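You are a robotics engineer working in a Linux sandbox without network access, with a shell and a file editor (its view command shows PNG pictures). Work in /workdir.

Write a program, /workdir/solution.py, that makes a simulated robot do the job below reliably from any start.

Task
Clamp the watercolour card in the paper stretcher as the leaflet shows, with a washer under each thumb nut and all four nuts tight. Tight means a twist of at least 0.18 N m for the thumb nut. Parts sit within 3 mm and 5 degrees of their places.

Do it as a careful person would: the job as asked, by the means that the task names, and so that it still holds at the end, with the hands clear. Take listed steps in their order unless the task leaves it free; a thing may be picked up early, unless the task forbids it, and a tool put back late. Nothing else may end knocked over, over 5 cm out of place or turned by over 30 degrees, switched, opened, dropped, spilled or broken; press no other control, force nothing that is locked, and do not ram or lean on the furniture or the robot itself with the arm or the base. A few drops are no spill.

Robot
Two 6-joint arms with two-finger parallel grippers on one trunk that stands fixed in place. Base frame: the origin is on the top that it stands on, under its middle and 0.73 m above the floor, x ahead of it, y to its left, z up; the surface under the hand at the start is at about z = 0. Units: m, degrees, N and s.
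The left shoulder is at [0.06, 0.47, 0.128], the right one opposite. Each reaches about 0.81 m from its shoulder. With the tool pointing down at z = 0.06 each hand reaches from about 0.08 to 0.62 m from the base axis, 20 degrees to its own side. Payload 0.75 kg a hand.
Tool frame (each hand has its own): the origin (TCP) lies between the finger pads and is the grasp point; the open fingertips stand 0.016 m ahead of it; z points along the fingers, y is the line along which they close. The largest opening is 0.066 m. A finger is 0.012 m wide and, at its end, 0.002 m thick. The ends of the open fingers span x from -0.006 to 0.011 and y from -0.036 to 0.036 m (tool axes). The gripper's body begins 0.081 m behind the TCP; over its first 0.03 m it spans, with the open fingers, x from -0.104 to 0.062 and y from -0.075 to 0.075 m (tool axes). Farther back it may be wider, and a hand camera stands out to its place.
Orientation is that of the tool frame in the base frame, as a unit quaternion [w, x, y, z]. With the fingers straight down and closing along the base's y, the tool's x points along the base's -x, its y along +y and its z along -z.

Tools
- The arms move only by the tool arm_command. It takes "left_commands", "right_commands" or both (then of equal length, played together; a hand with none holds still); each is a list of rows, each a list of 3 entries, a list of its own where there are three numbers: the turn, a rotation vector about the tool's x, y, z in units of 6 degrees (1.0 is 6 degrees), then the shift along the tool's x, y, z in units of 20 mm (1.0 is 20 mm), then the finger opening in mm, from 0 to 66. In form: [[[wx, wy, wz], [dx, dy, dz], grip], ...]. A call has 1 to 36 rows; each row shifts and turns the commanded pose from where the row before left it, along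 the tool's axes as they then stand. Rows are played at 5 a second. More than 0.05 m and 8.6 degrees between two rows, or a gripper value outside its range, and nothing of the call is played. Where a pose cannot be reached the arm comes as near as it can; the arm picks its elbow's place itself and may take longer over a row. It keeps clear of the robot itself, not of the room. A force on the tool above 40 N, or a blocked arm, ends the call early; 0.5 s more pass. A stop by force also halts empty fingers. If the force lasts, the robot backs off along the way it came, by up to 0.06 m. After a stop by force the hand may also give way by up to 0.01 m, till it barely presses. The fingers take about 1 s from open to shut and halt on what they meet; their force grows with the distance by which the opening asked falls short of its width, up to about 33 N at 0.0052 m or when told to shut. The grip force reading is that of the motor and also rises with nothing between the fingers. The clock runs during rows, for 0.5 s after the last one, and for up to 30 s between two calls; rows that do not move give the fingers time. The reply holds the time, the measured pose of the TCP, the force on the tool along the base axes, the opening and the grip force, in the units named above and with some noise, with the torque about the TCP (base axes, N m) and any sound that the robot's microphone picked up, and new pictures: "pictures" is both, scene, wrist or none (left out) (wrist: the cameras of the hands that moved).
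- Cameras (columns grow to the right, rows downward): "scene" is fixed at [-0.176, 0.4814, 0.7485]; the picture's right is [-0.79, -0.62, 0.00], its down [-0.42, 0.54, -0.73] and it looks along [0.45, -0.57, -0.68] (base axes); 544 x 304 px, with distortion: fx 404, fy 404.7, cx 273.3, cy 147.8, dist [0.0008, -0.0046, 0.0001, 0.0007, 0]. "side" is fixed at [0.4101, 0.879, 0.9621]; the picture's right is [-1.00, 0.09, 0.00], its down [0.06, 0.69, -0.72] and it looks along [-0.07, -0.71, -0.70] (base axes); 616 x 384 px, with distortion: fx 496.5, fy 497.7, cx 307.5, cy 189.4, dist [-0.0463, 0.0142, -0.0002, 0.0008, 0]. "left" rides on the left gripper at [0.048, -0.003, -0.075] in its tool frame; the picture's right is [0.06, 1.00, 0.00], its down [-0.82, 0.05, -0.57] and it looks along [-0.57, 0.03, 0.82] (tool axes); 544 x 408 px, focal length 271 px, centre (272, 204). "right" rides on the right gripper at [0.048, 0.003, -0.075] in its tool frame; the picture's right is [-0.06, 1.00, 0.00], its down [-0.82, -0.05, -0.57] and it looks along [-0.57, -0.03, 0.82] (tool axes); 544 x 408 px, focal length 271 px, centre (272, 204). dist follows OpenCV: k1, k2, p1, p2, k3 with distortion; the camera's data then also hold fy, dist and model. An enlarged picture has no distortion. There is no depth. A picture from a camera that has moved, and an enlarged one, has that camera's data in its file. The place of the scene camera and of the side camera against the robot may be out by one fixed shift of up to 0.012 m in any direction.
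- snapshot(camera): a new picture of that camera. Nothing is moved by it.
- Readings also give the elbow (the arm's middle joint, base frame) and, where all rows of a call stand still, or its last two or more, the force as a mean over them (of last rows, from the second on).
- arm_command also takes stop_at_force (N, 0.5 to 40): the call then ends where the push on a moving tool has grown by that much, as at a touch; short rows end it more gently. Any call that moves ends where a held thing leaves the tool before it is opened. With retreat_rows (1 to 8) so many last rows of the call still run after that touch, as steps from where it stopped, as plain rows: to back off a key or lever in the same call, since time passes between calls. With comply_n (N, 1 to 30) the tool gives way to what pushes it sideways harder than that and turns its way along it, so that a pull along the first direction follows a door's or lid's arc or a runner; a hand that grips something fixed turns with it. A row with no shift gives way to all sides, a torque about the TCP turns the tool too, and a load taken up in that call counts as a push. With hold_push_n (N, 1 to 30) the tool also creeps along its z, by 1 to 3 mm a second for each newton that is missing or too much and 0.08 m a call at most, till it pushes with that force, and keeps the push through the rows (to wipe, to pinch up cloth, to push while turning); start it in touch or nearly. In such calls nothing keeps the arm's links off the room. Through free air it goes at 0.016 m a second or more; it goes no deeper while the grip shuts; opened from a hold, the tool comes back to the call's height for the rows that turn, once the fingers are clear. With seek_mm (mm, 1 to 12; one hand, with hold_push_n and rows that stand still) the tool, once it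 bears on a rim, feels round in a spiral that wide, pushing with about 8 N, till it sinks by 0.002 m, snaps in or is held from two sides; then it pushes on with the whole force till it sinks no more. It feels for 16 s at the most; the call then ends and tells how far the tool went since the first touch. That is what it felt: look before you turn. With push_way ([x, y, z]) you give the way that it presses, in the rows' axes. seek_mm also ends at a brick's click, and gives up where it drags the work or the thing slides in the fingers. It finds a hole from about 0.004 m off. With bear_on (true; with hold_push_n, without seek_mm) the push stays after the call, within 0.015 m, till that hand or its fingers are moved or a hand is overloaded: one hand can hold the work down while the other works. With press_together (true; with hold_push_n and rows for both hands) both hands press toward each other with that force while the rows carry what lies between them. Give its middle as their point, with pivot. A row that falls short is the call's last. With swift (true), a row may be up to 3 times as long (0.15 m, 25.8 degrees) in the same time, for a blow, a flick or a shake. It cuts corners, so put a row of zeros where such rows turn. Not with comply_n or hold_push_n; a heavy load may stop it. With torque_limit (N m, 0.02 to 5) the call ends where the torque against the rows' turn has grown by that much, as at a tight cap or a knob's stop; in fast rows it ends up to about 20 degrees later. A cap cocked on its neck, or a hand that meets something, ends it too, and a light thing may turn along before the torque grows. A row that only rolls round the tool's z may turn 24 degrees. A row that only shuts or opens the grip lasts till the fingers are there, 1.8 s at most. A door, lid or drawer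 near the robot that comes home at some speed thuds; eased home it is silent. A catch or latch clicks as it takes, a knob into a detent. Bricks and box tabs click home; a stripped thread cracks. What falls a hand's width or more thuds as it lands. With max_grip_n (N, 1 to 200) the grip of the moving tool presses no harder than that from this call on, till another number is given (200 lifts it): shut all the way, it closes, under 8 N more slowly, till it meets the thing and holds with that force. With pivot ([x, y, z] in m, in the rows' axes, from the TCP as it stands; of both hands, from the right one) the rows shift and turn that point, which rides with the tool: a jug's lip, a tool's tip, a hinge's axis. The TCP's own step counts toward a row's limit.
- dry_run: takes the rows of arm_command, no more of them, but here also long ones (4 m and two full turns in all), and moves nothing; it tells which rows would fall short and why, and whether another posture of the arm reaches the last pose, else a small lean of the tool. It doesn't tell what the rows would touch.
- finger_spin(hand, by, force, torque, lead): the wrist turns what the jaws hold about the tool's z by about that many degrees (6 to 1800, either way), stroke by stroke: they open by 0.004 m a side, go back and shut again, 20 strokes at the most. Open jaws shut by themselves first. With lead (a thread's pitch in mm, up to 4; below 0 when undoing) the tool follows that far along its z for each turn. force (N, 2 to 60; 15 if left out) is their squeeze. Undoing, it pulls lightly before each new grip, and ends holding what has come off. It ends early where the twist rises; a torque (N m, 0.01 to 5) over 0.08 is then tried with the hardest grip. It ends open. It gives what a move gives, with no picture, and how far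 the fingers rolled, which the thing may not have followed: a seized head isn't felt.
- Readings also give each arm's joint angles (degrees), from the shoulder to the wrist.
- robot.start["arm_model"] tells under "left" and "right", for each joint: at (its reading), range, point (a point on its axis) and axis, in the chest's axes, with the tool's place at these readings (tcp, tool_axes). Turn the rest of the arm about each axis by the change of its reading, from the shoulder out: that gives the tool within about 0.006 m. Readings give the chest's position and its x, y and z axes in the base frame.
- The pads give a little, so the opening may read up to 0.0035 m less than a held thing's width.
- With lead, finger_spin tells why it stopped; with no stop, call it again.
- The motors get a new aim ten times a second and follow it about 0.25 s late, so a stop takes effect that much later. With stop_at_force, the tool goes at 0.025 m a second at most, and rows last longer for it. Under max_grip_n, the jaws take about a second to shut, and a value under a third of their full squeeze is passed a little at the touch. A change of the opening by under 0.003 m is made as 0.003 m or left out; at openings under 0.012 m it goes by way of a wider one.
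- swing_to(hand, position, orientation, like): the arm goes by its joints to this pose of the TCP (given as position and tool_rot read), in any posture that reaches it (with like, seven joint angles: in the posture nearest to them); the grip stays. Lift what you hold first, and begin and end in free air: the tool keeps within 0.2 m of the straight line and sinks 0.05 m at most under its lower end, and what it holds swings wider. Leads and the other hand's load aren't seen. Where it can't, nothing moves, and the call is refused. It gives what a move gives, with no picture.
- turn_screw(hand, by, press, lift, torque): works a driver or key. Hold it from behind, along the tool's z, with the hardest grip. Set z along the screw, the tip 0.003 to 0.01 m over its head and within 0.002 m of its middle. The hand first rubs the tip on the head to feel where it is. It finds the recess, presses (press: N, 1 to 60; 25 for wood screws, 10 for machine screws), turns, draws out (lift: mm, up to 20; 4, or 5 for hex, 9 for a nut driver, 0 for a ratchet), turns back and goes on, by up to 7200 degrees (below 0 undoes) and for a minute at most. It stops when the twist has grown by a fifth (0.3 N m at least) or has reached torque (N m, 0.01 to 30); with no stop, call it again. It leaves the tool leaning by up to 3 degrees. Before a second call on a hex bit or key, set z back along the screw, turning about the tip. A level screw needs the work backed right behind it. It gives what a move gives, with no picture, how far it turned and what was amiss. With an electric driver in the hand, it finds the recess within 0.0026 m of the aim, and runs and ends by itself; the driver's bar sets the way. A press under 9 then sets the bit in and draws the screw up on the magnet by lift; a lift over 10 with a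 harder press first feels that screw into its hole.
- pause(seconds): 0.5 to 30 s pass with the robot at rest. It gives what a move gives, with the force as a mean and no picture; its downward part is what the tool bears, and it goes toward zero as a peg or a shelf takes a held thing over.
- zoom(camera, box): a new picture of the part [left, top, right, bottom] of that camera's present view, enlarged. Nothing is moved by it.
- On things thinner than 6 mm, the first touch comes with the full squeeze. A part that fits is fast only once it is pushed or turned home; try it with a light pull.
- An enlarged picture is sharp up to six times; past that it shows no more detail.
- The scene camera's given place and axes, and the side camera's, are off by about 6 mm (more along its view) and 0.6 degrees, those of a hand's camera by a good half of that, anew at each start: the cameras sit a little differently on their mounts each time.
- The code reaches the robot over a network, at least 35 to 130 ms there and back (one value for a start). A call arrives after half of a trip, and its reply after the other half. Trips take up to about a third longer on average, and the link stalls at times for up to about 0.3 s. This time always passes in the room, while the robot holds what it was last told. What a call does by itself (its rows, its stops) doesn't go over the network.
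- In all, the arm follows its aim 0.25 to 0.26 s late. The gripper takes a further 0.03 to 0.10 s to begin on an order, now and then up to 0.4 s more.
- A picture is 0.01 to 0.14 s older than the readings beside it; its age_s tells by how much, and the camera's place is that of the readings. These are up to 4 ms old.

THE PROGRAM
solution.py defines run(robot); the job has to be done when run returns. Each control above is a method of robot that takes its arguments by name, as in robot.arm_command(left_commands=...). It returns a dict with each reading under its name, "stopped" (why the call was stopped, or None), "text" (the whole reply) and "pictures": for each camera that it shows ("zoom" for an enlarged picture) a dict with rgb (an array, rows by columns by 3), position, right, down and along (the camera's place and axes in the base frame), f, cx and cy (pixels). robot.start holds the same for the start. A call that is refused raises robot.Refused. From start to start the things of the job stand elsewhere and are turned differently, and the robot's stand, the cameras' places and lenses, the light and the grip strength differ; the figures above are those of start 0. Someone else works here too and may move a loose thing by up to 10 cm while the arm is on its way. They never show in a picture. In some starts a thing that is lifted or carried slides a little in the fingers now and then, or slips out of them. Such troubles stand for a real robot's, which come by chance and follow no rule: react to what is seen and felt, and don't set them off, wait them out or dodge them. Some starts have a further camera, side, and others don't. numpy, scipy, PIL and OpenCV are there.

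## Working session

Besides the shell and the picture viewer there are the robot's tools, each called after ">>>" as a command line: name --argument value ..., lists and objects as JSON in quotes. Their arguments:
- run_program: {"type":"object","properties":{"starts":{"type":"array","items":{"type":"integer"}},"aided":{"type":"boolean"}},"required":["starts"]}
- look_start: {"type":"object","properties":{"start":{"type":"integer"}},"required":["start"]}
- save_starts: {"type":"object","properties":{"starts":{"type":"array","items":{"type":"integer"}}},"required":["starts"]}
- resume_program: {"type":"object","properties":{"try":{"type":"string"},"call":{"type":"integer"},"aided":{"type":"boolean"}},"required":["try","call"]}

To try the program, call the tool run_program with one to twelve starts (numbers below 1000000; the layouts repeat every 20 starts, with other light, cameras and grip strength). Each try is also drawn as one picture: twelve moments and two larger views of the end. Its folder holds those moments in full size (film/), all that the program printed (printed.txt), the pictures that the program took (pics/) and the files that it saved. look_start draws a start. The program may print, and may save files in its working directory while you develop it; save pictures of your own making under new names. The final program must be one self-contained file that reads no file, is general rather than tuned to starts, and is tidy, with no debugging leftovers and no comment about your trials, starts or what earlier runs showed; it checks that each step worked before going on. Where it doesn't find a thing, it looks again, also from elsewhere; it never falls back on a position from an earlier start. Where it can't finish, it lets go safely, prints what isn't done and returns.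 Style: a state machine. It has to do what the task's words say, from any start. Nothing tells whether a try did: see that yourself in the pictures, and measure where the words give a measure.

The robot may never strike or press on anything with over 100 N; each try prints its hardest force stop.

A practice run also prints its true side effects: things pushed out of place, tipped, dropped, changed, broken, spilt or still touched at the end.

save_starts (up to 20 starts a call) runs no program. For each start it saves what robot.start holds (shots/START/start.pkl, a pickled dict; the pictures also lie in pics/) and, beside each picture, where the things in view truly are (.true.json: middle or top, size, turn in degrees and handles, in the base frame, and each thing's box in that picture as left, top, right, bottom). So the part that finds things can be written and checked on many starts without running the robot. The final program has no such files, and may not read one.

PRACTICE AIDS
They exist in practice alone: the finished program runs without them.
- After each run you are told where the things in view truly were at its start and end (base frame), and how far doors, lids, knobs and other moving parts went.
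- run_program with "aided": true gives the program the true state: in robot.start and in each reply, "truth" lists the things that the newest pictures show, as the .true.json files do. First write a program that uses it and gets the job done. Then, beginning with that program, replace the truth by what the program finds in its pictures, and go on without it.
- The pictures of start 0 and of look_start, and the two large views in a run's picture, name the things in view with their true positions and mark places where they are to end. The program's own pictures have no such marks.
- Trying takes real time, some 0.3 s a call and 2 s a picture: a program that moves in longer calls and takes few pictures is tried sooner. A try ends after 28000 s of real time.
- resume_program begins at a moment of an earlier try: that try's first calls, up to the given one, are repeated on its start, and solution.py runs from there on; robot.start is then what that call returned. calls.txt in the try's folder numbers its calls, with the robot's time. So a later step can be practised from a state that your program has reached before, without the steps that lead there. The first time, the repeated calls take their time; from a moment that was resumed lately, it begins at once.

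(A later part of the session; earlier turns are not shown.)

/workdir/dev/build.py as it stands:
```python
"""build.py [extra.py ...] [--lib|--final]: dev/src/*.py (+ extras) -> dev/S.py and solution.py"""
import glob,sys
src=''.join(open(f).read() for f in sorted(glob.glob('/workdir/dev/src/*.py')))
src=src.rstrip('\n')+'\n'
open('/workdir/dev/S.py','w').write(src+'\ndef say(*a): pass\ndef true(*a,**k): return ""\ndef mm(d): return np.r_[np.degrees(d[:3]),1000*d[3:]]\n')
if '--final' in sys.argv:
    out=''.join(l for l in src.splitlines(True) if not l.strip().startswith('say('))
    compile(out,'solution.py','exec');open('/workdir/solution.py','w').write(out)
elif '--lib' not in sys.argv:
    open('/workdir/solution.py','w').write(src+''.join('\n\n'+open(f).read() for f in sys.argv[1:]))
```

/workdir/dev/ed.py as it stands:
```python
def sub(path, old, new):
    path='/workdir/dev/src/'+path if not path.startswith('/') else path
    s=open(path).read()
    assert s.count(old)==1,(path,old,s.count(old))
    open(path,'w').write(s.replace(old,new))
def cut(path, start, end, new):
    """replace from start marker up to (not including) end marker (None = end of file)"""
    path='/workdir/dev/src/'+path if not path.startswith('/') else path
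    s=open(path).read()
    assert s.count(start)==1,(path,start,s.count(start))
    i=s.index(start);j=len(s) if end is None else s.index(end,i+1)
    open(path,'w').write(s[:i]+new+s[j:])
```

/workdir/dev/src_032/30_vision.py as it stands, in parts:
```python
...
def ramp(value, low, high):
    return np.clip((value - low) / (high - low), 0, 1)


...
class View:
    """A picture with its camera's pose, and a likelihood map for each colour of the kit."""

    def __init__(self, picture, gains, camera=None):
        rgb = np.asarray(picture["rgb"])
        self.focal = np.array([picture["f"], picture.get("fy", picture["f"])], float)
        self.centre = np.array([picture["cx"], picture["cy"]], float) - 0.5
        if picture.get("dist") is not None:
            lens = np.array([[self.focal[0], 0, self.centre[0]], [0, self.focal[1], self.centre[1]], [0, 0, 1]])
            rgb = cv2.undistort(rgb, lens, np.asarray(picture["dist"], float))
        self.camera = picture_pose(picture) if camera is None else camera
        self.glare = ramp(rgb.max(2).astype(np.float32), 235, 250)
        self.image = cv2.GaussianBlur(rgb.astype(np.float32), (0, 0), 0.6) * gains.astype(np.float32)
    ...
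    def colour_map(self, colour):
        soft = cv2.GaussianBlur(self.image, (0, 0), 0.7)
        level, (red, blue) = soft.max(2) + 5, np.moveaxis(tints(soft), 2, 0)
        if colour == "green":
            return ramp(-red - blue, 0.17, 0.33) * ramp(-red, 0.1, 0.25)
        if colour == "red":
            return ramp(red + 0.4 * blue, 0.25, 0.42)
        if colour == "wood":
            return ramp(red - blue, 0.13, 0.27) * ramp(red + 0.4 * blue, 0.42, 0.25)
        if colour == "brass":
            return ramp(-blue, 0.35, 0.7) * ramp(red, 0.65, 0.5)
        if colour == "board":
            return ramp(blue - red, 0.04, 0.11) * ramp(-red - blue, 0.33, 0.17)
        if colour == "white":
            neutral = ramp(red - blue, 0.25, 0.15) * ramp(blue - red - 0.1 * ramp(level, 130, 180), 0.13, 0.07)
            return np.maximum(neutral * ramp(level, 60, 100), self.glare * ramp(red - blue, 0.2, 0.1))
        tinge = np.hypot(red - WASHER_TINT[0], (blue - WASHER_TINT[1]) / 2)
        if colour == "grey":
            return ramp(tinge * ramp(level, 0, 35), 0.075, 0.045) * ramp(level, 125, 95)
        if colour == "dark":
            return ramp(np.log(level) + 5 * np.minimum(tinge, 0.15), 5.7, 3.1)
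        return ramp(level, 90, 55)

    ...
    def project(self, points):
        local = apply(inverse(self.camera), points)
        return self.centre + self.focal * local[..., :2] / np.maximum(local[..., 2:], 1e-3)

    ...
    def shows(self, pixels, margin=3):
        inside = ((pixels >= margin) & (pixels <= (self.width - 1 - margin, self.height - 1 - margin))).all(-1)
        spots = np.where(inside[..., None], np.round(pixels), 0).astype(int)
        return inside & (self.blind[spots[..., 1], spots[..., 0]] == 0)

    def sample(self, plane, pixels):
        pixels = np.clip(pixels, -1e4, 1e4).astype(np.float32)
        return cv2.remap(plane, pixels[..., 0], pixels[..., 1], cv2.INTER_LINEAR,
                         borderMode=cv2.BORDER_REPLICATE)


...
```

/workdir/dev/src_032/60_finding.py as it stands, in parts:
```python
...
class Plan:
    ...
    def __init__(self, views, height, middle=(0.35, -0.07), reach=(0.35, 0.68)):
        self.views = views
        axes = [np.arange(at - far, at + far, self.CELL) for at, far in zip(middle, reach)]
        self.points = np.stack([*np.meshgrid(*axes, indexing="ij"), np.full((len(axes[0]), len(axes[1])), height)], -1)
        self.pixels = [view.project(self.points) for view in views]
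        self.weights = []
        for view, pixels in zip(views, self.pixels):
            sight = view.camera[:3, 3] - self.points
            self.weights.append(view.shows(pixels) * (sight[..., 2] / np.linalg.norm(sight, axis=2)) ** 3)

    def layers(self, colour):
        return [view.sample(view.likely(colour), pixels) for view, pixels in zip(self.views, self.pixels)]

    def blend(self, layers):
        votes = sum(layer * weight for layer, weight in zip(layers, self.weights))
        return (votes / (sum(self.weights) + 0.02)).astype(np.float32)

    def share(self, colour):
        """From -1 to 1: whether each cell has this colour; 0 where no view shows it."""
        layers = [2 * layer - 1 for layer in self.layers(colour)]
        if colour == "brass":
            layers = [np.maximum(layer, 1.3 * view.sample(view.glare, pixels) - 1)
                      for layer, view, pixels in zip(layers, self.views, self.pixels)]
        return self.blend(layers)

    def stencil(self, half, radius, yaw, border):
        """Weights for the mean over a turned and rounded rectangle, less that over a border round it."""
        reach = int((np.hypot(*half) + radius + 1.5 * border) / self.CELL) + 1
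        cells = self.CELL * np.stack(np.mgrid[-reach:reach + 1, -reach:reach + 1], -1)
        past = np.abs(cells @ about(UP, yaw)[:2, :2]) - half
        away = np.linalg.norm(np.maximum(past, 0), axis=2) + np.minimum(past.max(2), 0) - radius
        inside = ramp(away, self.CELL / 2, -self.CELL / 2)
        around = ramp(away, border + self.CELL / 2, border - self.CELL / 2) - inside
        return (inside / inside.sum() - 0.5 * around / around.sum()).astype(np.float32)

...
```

>>> run_program --starts '[160,162,163,166,167,168,170,171,172,173,177,178]'

```text
start 160: the simulator could not run this start; take another

start 162: the simulator could not run this start; take another

start 163: the program ran to its end; ended at 2333 s after 970 calls; force stops 0; side effects: none; picture: runs/032_start163/film.png
truly, at the start (base frame, m): watercolour card middle [0.42, 0.222, 0.041], turned -90.0 degrees; long clamp bar middle [0.36, -0.243, 0.02], turned 0.0 degrees; short clamp bar middle [0.36, -0.363, 0.02], turned 0.0 degrees; long clamp bar middle [0.36, -0.303, 0.02], turned 0.0 degrees; short clamp bar middle [0.354, -0.438, 0.02], turned 6.0 degrees; washer middle [0.3, 0.307, 0.022], turned -90.0 degrees; washer middle [0.3, 0.25, 0.022], turned -90.0 degrees; washer middle [0.3, 0.193, 0.022], turned -90.0 degrees; washer middle [0.3, 0.136, 0.022], turned -90.0 degrees; thumb nut middle [0.171, 0.274, 0.008], turned 37.0 degrees; thumb nut middle [0.221, -0.026, 0.02], turned -147.0 degrees; thumb nut middle [0.149, 0.168, 0.008], turned -117.0 degrees; thumb nut middle [0.468, 0.103, 0.02], turned 119.0 degrees; stretcher base middle [0.36, -0.058, 0.041], turned -90.0 degrees; stretcher parts board middle [0.36, -0.058, 0.02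], turned -90.0 degrees; brush handle middle [0.33, 0.417, 0.053], turned -90.0 degrees
truly, at the end (base frame, m): watercolour card middle [0.358, -0.058, 0.035], turned -91.0 degrees; long clamp bar middle [0.276, -0.056, 0.044], turned 89.0 degrees; short clamp bar middle [0.356, -0.171, 0.044], turned -1.0 degrees; long clamp bar middle [0.442, -0.059, 0.044], turned 89.0 degrees; short clamp bar middle [0.36, 0.056, 0.044], turned 179.0 degrees; washer middle [0.438, -0.172, 0.054], turned -130.0 degrees; washer middle [0.274, -0.17, 0.054], turned -167.0 degrees; washer middle [0.443, 0.053, 0.054], turned -63.0 degrees; washer middle [0.279, 0.056, 0.054], turned -84.0 degrees; thumb nut middle [0.439, -0.172, 0.064], turned 23.0 degrees; thumb nut middle [0.275, -0.169, 0.064], turned 157.0 degrees; thumb nut middle [0.443, 0.054, 0.064], turned -47.0 degrees; thumb nut middle [0.279, 0.057, 0.064], turned 20.0 degrees; brush handle middle [0.33, 0.417, 0.053], turned -90.0 degrees; brush head middle [0.25, 0.417, 0.041], turned -90.0 degrees; water pot middle [0.33, 0.497, 0.036], turned -90.0 degrees
The card is clamped, and all four thumb nuts are tight.

start 166: the simulator could not run this start; take another

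start 167: the program ran to its end; ended at 2035 s after 859 calls; force stops 0; side effects: none; picture: runs/032_start167/film.png
truly, at the start (base frame, m): watercolour card middle [0.42, 0.222, 0.041], turned -90.0 degrees; long clamp bar middle [0.408, -0.235, 0.02], turned -5.0 degrees; short clamp bar middle [0.36, -0.363, 0.02], turned 0.0 degrees; long clamp bar middle [0.36, -0.303, 0.02], turned 0.0 degrees; short clamp bar middle [0.4, -0.478, 0.018], turned 40.0 degrees; washer middle [0.3, 0.307, 0.022], turned -90.0 degrees; washer middle [0.3, 0.25, 0.022], turned -90.0 degrees; washer middle [0.3, 0.193, 0.022], turned -90.0 degrees; washer middle [0.3, 0.136, 0.022], turned -90.0 degrees; thumb nut middle [0.227, -0.019, 0.02], turned -56.0 degrees; thumb nut middle [0.172, -0.021, 0.008], turned 101.0 degrees; thumb nut middle [0.381, 0.101, 0.02], turned -102.0 degrees; thumb nut middle [0.156, 0.262, 0.008], turned -32.0 degrees; stretcher base middle [0.36, -0.058, 0.041], turned -90.0 degrees; stretcher parts board middle [0.36, -0.058, 0.02], turned -90.0 degrees; stretcher leaflet middle [0.636, 0.037, 0.133], turned -89.0 degrees
truly, at the end (base frame, m): watercolour card middle [0.358, -0.059, 0.035], turned -90.0 degrees; long clamp bar middle [0.276, -0.057, 0.044], turned 89.0 degrees; short clamp bar middle [0.357, -0.172, 0.044], turned -1.0 degrees; long clamp bar middle [0.441, -0.059, 0.044], turned 89.0 degrees; short clamp bar middle [0.361, 0.055, 0.044], turned 179.0 degrees; washer middle [0.439, -0.173, 0.054], turned -126.0 degrees; washer middle [0.275, -0.171, 0.054], turned -98.0 degrees; washer middle [0.442, 0.054, 0.054], turned -91.0 degrees; washer middle [0.277, 0.056, 0.054], turned -83.0 degrees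; thumb nut middle [0.278, 0.055, 0.064], turned -124.0 degrees; thumb nut middle [0.276, -0.171, 0.064], turned 131.0 degrees; thumb nut middle [0.442, 0.054, 0.064], turned -91.0 degrees; thumb nut middle [0.44, -0.172, 0.064], turned -46.0 degrees; brush handle middle [0.33, 0.417, 0.053], turned -90.0 degrees; brush head middle [0.25, 0.417, 0.041], turned -90.0 degrees; water pot middle [0.33, 0.497, 0.036], turned -90.0 degrees
The card is clamped, and all four thumb nuts are tight.

start 168: the simulator could not run this start; take another

start 170: the simulator could not run this start; take another

start 171: the program ran to its end; ended at 2347 s after 1005 calls; force stops 0; side effects: none; picture: runs/032_start171/film.png
truly, at the start (base frame, m): watercolour card middle [0.42, 0.172, 0.041], turned -90.0 degrees; long clamp bar middle [0.18, -0.152, 0.01], turned 93.0 degrees; short clamp bar middle [0.36, -0.413, 0.02], turned 0.0 degrees; long clamp bar middle [0.36, -0.353, 0.02], turned 0.0 degrees; short clamp bar middle [0.384, -0.543, 0.014], turned 170.0 degrees; washer middle [0.3, 0.257, 0.022], turned -90.0 degrees; washer middle [0.3, 0.2, 0.022], turned -90.0 degrees; washer middle [0.3, 0.143, 0.022], turned -90.0 degrees; washer middle [0.3, 0.086, 0.022], turned -90.0 degrees; thumb nut middle [0.185, 0.259, 0.012], turned -86.0 degrees; thumb nut middle [0.189, 0.177, 0.01], turned 71.0 degrees; thumb nut middle [0.504, -0.03, 0.02], turned -74.0 degrees; thumb nut middle [0.232, 0.056, 0.02], turned 135.0 degrees; stretcher base middle [0.36, -0.108, 0.041], turned -90.0 degrees; stretcher parts board middle [0.36, -0.108, 0.02], turned -90.0 degrees; brush handle middle [0.33, 0.367, 0.053], turned -90.0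 degrees
truly, at the end (base frame, m): watercolour card middle [0.36, -0.108, 0.035], turned -90.0 degrees; long clamp bar middle [0.277, -0.109, 0.044], turned -90.0 degrees; short clamp bar middle [0.359, 0.004, 0.044], turned 0.0 degrees; long clamp bar middle [0.442, -0.108, 0.044], turned 90.0 degrees; short clamp bar middle [0.36, -0.222, 0.044], turned -179.0 degrees; washer middle [0.279, -0.222, 0.054], turned -154.0 degrees; washer middle [0.442, -0.221, 0.054], turned -174.0 degrees; washer middle [0.441, 0.005, 0.054], turned -93.0 degrees; washer middle [0.276, 0.004, 0.054], turned -84.0 degrees; thumb nut middle [0.441, 0.005, 0.064], turned -102.0 degrees; thumb nut middle [0.278, -0.222, 0.064], turned 61.0 degrees; thumb nut middle [0.442, -0.221, 0.064], turned 177.0 degrees; thumb nut middle [0.277, 0.004, 0.064], turned 116.0 degrees; brush handle middle [0.33, 0.367, 0.053], turned -90.0 degrees; water pot middle [0.33, 0.447, 0.036], turned -90.0 degrees; brush head middle [0.25, 0.367, 0.041], turned -90.0 degrees
The card is clamped, and all four thumb nuts are tight.

start 172: the simulator could not run this start; take another

start 173: the simulator could not run this start; take another

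start 177: the simulator could not run this start; take another

start 178: the simulator could not run this start; take another
```

```bash
cd /workdir; free -m; df -h . /tmp | cat; for d in runs/032_*; do echo $d $(ls $d | tr '\n' ' ') $(wc -l < $d/calls.txt 2>/dev/null); done; du -sh runs
```

```text
               total        used        free      shared  buff/cache   available
Mem:            3984         589        1443          13        2350        3395
Swap:              0           0           0
Filesystem      Size  Used Avail Use% Mounted on
/dev/vda        252G   29G   53G  36% /
/dev/vda        252G   29G   53G  36% /
runs/032_start160 pics printed.txt solution.py
runs/032_start162 pics printed.txt solution.py
runs/032_start163 calls.txt film film.png pics printed.txt solution.py 970
runs/032_start166 pics printed.txt solution.py
runs/032_start167 calls.txt film film.png pics printed.txt solution.py 859
runs/032_start168 pics printed.txt solution.py
runs/032_start170 pics printed.txt solution.py
runs/032_start171 calls.txt film film.png pics printed.txt solution.py 1005
runs/032_start172 pics printed.txt solution.py
runs/032_start173 pics printed.txt solution.py
runs/032_start177 pics printed.txt solution.py
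runs/032_start178 pics printed.txt solution.py
27G	runsbash: runs/032_start160/calls.txt: No such file or directory
bash: runs/032_start162/calls.txt: No such file or directory
bash: runs/032_start166/calls.txt: No such file or directory
bash: runs/032_start168/calls.txt: No such file or directory
bash: runs/032_start170/calls.txt: No such file or directory
bash: runs/032_start172/calls.txt: No such file or directory
bash: runs/032_start173/calls.txt: No such file or directory
bash: runs/032_start177/calls.txt: No such file or directory
bash: runs/032_start178/calls.txt: No such file or directory
```

View /workdir/runs/032_start171/film.png

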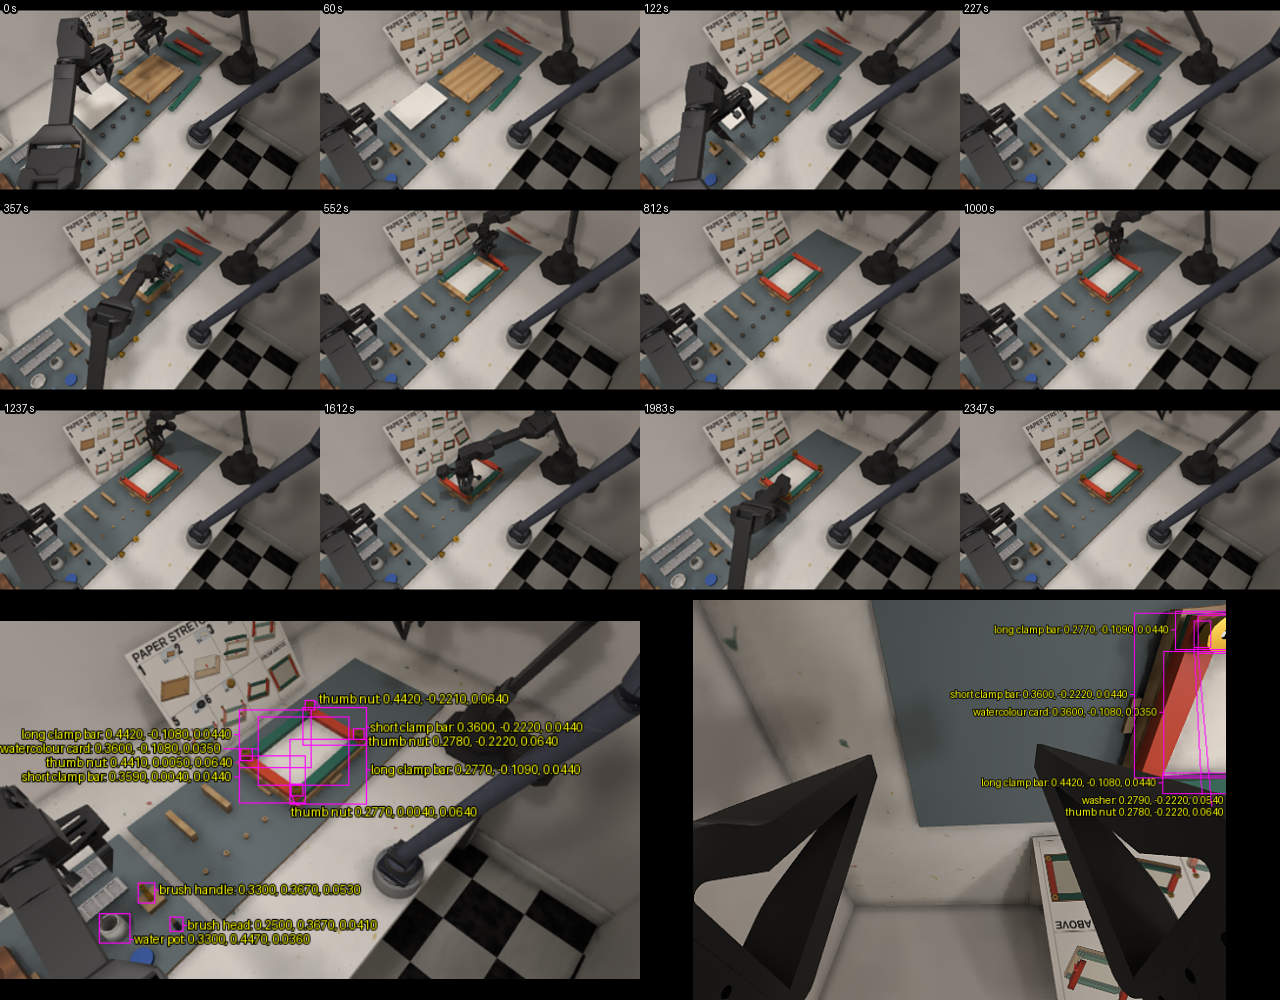

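```bash
cd /workdir; for s in 160 162 166 168 170 172 173 177 178 163 167 171; do d=runs/032_start$s; echo $s pics=$(ls $d/pics | wc -l) last=$(ls -t $d/pics | head -1) $(stat -c %y $d/pics/$(ls -t $d/pics | head -1) | cut -c12-19) printed="$(head -c 300 $d/printed.txt)" $(stat -c %y $d/printed.txt | cut -c12-19); done; dmesg 2>/dev/null | tail -5; ps aux --sort=-rss | head -5 | cut -c1-160
```

```text
160 pics=54 last=000_left.json 00:00:00 printed= 09:06:09
162 pics=54 last=000_left.json 00:00:00 printed= 09:06:27
166 pics=54 last=000_left.json 00:00:00 printed= 09:06:22
168 pics=54 last=000_left.json 00:00:00 printed= 09:06:09
170 pics=54 last=000_left.json 00:00:00 printed= 09:06:15
172 pics=54 last=000_left.json 00:00:00 printed= 09:06:10
173 pics=54 last=000_left.json 00:00:00 printed= 09:06:10
177 pics=56 last=000_left.json 00:00:00 printed= 09:06:18
178 pics=54 last=000_left.json 00:00:00 printed= 09:06:17
163 pics=1168 last=000_left.json 00:00:00 printed=The card is clamped, and all four thumb nuts are tight. 09:43:07
167 pics=1064 last=000_left.json 00:00:00 printed=The card is clamped, and all four thumb nuts are tight. 09:39:17
171 pics=1268 last=000_left.json 00:00:00 printed=The card is clamped, and all four thumb nuts are tight. 09:42:40
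USER       PID %CPU %MEM    VSZ   RSS TTY      STAT START   TIME COMMAND
root         1  1.3  0.3  69524 15724 ?        S<Ll Dec26  13:41 /process_api --firecracker-init --addr 0.0.0.0:2024 --max-ws-buffer-size 32768 --block-local-co
agent    30811  0.0  0.1   7112  4236 ?        R    09:44   0:00 ps aux --sort=-rss
agent      447  0.0  0.0   6200  3716 ?        Ss   Dec26   0:01 bash /dev/fd/3
```

```bash
cd /workdir; ls runs/032_start160/pics | grep png | tr '\n' ' '; echo; ls runs/032_start163/pics | grep png | sort -n | head -40 | tr '\n' ' '; echo; stat -c '%n %z' runs/032_start160/pics/046_left.png runs/032_start178/pics/046_left.png runs/032_start177/pics/047_left.png runs/032_start160/pics/000_left.png runs/032_start163/pics/000_left.png runs/032_start160 runs/032_start162 runs/032_start177; ls runs/032_start163/pics | grep png | sort -n | sed -n '45,50p' | while read f; do stat -c '%n %z' runs/032_start163/pics/$f; done
```

```text
000_left.png 000_right.png 000_scene.png 000_side.png 005_left.png 006_left.png 008_left.png 009_left.png 011_left.png 012_left.png 014_left.png 015_left.png 017_left.png 018_left.png 023_right.png 027_right.png 029_right.png 030_right.png 032_right.png 033_right.png 035_right.png 036_right.png 038_right.png 039_right.png 041_right.png 043_right.png 046_left.png 
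000_left.png 000_right.png 000_scene.png 000_side.png 005_left.png 006_left.png 008_left.png 009_left.png 011_left.png 013_left.png 014_left.png 016_left.png 017_left.png 019_left.png 023_right.png 027_right.png 029_right.png 030_right.png 032_right.png 033_right.png 035_right.png 036_right.png 038_right.png 040_right.png 041_right.png 043_right.png 045_left.png 048_right.png 049_right.png 050_right.png 052_right.png 053_right.png 054_right.png 057_left.png 058_left.png 060_left.png 062_left.png 065_right.png 066_right.png 067_right.png 
runs/032_start160/pics/046_left.png 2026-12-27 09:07:20.018350108 +0000
runs/032_start178/pics/046_left.png 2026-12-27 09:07:49.442538424 +0000
runs/032_start177/pics/047_left.png 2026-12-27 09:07:59.931356713 +0000
runs/032_start160/pics/000_left.png 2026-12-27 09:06:09.229347642 +0000
runs/032_start163/pics/000_left.png 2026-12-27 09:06:28.148190939 +0000
runs/032_start160 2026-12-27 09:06:09.222362351 +0000
runs/032_start162 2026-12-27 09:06:28.322361493 +0000
runs/032_start177 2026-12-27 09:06:18.334361941 +0000
runs/032_start163/pics/073_right.png 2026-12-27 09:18:26.646329234 +0000
runs/032_start163/pics/074_right.png 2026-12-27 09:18:28.162329166 +0000
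runs/032_start163/pics/075_right.png 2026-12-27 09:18:29.370329111 +0000
runs/032_start163/pics/077_right.png 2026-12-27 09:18:31.754329004 +0000
runs/032_start163/pics/078_right.png 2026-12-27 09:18:32.590328967 +0000
runs/032_start163/pics/081_left.png 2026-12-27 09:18:37.546328744 +0000
```

```bash
cd /workdir/dev; sed -n 90,112p src/30_vision.py; grep -n "glare\|\.maps\|colour_map" src/*.py | cut -c1-170; grep -n "def hides" -A22 src/20_shapes.py
```

```text
        inside = ((pixels >= margin) & (pixels <= (self.width - 1 - margin, self.height - 1 - margin))).all(-1)
        spots = np.where(inside[..., None], np.round(pixels), 0).astype(int)
        return inside & (self.blind[spots[..., 1], spots[..., 0]] == 0)

    def sample(self, plane, pixels):
        pixels = np.clip(pixels, -1e4, 1e4).astype(np.float32)
        return cv2.remap(plane, pixels[..., 0], pixels[..., 1], cv2.INTER_LINEAR,
                         borderMode=cv2.BORDER_REPLICATE)


def picture_pose(picture):
    axes = np.array([picture["right"], picture["down"], picture["along"]], float).T
    return pose(picture["position"], Rotation.from_matrix(axes).as_matrix())


class Trace:
    """The edges that a view offers near the outline of a shape: a few candidates for each point."""

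    CANDIDATES = 3

    def __init__(self, view, shape, offset, origin, reach, others):
        self.view = view
        eye, place = view.camera[:3, 3], origin @ offset
src/30_vision.py:33:        self.glare = ramp(rgb.max(2).astype(np.float32), 235, 250)
src/30_vision.py:37:        self.maps = {}
src/30_vision.py:40:        if colour not in self.maps:
src/30_vision.py:41:            self.maps[colour] = self.colour_map(colour).astype(np.float32)
src/30_vision.py:42:        return self.maps[colour]
src/30_vision.py:44:    def colour_map(self, colour):
src/30_vision.py:59:            return np.maximum(neutral * ramp(level, 60, 100), self.glare * ramp(red - blue, 0.2, 0.1))
src/30_vision.py:74:            return np.maximum(before, self.sample(self.glare, lines[:, :-6])), after
src/30_vision.py:227:        colour = np.maximum(colour, inside * view.sample(view.glare, grid))
src/60_finding.py:29:            layers = [np.maximum(layer, 1.3 * view.sample(view.glare, pixels) - 1)
56:    def hides(self, eye, points):
57-        """Which points lie behind the solid as seen from the eye (all in the shape's frame)."""
58-        way = points - eye
59-        way = np.where(np.abs(way) < 1e-9, 1e-9, way)
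60-        hidden = np.zeros(len(points), bool)
61-        for centre, half in self.boxes:
62-            low, high = (centre - half + SKIN - eye) / way, (centre + half - SKIN - eye) / way
63-            enter, leave = np.minimum(low, high).max(1), np.maximum(low, high).min(1)
64-            hidden |= (enter < leave) & (enter < 1) & (leave > 0)
65-        for x, y, radius, bottom, top, _ in self.cylinders:
66-            start = eye[:2] - (x, y)
67-            square = (way[:, :2] ** 2).sum(1)
68-            middle = -(way[:, :2] @ start) / square
69-            room = middle ** 2 - (start @ start - (radius - SKIN) ** 2) / square
70-            half = np.sqrt(np.maximum(room, 0))
71-            low, high = (bottom + SKIN - eye[2]) / way[:, 2], (top - SKIN - eye[2]) / way[:, 2]
72-            enter = np.maximum(middle - half, np.minimum(low, high))
73-            leave = np.minimum(middle + half, np.maximum(low, high))
74-            hidden |= (room > 0) & (enter < leave) & (enter < 1) & (leave > 0)
75-        return hidden
76-
77-    def edges(self, eye):
78-        """The edge points that the eye sees: place, direction, way into the face, and kind."""
```

```bash
cd /workdir/dev; cat > e23.py <<'EOF'
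from ed import *
sub('30_vision.py','''        self.glare = ramp(rgb.max(2).astype(np.float32), 235, 250)
''','''        self.peak = rgb.max(2)
''')
cut('30_vision.py','''        self.maps = {}
''','''        soft = cv2.GaussianBlur(self.image, (0, 0), 0.7)
''','''
    @lru_cache(maxsize=10)
    def likely(self, colour):
        return self.colour_map(colour).astype(np.float32)

    def colour_map(self, colour):
        if colour == "glare":
            return ramp(self.peak.astype(np.float32), 235, 250)
''')
sub('30_vision.py','self.glare * ramp(red - blue','self.likely("glare") * ramp(red - blue')
sub('30_vision.py','self.sample(self.glare, lines','self.sample(self.likely("glare"), lines')
sub('30_vision.py','view.sample(view.glare, grid)','view.sample(view.likely("glare"), grid)')
cut('60_finding.py','''        self.pixels = [view.project(self.points) for view in views]
''','''    def layers(''','''        self.pixels = [view.project(self.points).astype(np.float32) for view in views]
        self.weights = []
        for view, pixels in zip(views, self.pixels):
            sight = view.camera[:3, 3] - self.points
            self.weights.append(np.float32(view.shows(pixels) * (sight[..., 2] / np.linalg.norm(sight, axis=2)) ** 3))

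''')
cut('60_finding.py','''    def layers(''','''    def stencil(''','''    def layers(self, colour):
        return (view.sample(view.likely(colour), pixels) for view, pixels in zip(self.views, self.pixels))

    def blend(self, layers):
        votes = sum(layer * weight for layer, weight in zip(layers, self.weights))
        return (votes / (sum(self.weights) + 0.02)).astype(np.float32)

    def share(self, colour):
        """From -1 to 1: whether each cell has this colour; 0 where no view shows it."""
        layers = (2 * layer - 1 for layer in self.layers(colour))
        if colour == "brass":
            layers = (np.maximum(layer, 1.3 * glare - 1) for layer, glare in zip(layers, self.layers("glare")))
        return self.blend(layers)

''')
EOF
python3 e23.py; python3 build.py --lib; python3 t_mem.py 031_start135 75; cat > t_mem2.py <<'EOF'
import tracemalloc,sys
tracemalloc.start()
src=open('t_mem.py').read().replace("'cpu %.0f'%time.process_time(),","'traced',[x>>20 for x in tracemalloc.get_traced_memory()],tracemalloc.reset_peak(),")
exec(src)
EOF
python3 t_mem2.py 031_start135 33 | head -8
```

```text
0 locate rss 93 peak 93 cpu 1
0 calibrate rss 127 peak 175 cpu 2
26 survey rss 205 peak 205 cpu 6
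30 choose rss 236 peak 293 cpu 21
30 inspect rss 236 peak 293 cpu 21
      14.1 s cpu before call 31
32 plan rss 236 peak 293 cpu 21
32 take rss 236 peak 293 cpu 22
40 seat rss 236 peak 293 cpu 22
58 verify rss 236 peak 293 cpu 22
62 nudge rss 236 peak 293 cpu 23
71 choose rss 236 peak 293 cpu 23
71 verify rss 236 peak 293 cpu 23
73 choose rss 236 peak 293 cpu 23
73 inspect rss 236 peak 293 cpu 23
75 plan rss 236 peak 293 cpu 23
75 take rss 236 peak 293 cpu 23
76 finish rss 236 peak 293 cpu 23
card [375.2 -67.6  35.6]
long bar [ 310.3 -309.7   20.7]
long bar [ 423.7 -497.    15.3]
short bar [ 354.1 -388.4   19.3]
short bar [ 374.9 -431.2   20.3]
thumb nut [508.3  91.8  20.1]
thumb nut [198.9  51.4   7.9]
thumb nut [176.8 166.5   4.2]
thumb nut [173.3 231.5   7.5]
washer [315.5 127.3  22. ]
washer [314.5 298.   21.5]
washer [315.2 184.7  21.5]
washer [314.9 242.7  20.8]
0 locate rss 116 peak 116 traced [34, 37] None
0 calibrate rss 150 peak 198 traced [52, 110] None
26 survey rss 229 peak 229 traced [133, 141] None
30 choose rss 258 peak 316 traced [59, 194] None
30 inspect rss 258 peak 316 traced [59, 59] None
      36.1 s cpu before call 31
32 plan rss 258 peak 316 traced [59, 74] None
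32 take rss 258 peak 316 traced [59, 59] NoneTraceback (most recent call last):
  File "/workdir/dev/t_mem2.py", line 4, in <module>
    exec(src)
    ~~~~^^^^^
  File "<string>", line 30, in <module>
  File "<string>", line 26, in <lambda>
BrokenPipeError: [Errno 32] Broken pipe
Exception ignored on flushing sys.stdout:
BrokenPipeError: [Errno 32] Broken pipe
```

```bash
cd /workdir/dev; cat > e24.py <<'EOF'
from ed import *
cut('30_vision.py','''        self.peak = rgb.max(2)
''','''    @lru_cache(maxsize=10)''','''        self.rgb, self.gains = rgb, gains.astype(np.float32)
        self.height, self.width = rgb.shape[:2]
        self.blind = np.zeros((self.height, self.width), np.uint8)

    @property
    @lru_cache(maxsize=4)
    def image(self):
        return cv2.GaussianBlur(self.rgb.astype(np.float32), (0, 0), 0.6) * self.gains

''')
sub('30_vision.py','self.peak.astype(np.float32)','self.rgb.max(2).astype(np.float32)')
sub('30_vision.py','''    """A picture with its camera's pose, and a likelihood map for each colour of the kit."""''','''    """A picture with its camera's pose, and a likelihood map for each colour of the kit.

    The maps are bulky, so only the few that were used last are kept.
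    """''')
EOF
python3 e24.py; python3 build.py --lib; python3 t_mem.py 031_start135 330 | awk 'NR<7||/cpu before/||!/rss/{print} END{}' ; python3 t_mem.py 031_start135 330 | grep rss | tail -1; sed -n 22,56p src/30_vision.py
```

```text
0 locate rss 86 peak 86 cpu 1
0 calibrate rss 119 peak 169 cpu 1
26 survey rss 141 peak 169 cpu 6
30 choose rss 194 peak 241 cpu 21
30 inspect rss 194 peak 241 cpu 21
      15.4 s cpu before call 31
card [375.  -67.8  35.8]
long bar [291.9 -66.6  44.4]
long bar [458.5 -67.1  44.7]
short bar [ 375.8 -181.2   44. ]
short bar [374.8  45.8  43.3]
thumb nut [508.3  91.8  20.1]
thumb nut [198.9  51.4   7.9]
thumb nut [176.8 166.5   4.2]
thumb nut [173.3 231.5   7.5]
washer [293.3  45.5  53.4]
washer [314.5 298.   21.5]
washer [456.2  45.7  54.3]
washer [ 293.4 -179.4   57.5]
331 finish rss 196 peak 242 cpu 42
class View:
    """A picture with its camera's pose, and a likelihood map for each colour of the kit.

    The maps are bulky, so only the few that were used last are kept.
    """

    def __init__(self, picture, gains, camera=None):
        rgb = np.asarray(picture["rgb"])
        self.focal = np.array([picture["f"], picture.get("fy", picture["f"])], float)
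        self.centre = np.array([picture["cx"], picture["cy"]], float) - 0.5
        if picture.get("dist") is not None:
            lens = np.array([[self.focal[0], 0, self.centre[0]], [0, self.focal[1], self.centre[1]], [0, 0, 1]])
            rgb = cv2.undistort(rgb, lens, np.asarray(picture["dist"], float))
        self.camera = picture_pose(picture) if camera is None else camera
        self.rgb, self.gains = rgb, gains.astype(np.float32)
        self.height, self.width = rgb.shape[:2]
        self.blind = np.zeros((self.height, self.width), np.uint8)

    @property
    @lru_cache(maxsize=4)
    def image(self):
        return cv2.GaussianBlur(self.rgb.astype(np.float32), (0, 0), 0.6) * self.gains

    @lru_cache(maxsize=10)
    def likely(self, colour):
        return self.colour_map(colour).astype(np.float32)

    def colour_map(self, colour):
        if colour == "glare":
            return ramp(self.rgb.max(2).astype(np.float32), 235, 250)
        soft = cv2.GaussianBlur(self.image, (0, 0), 0.7)
        level, (red, blue) = soft.max(2) + 5, np.moveaxis(tints(soft), 2, 0)
        if colour == "green":
            return ramp(-red - blue, 0.17, 0.33) * ramp(-red, 0.1, 0.25)
        if colour == "red":
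```

```bash
cd /workdir; python3 dev/build.py --final; python3 dev/lint.py; rm -rf dev/src_033; cp -r dev/src dev/src_033; cp solution.py dev/final_033.py; nohup sh -c 'for i in $(seq 1 240); do echo $(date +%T) $(free -m | sed -n 2p); sleep 15; done' > dev/mem.log 2>&1 &
```

```text
undefined set()
long lines []
[]
```

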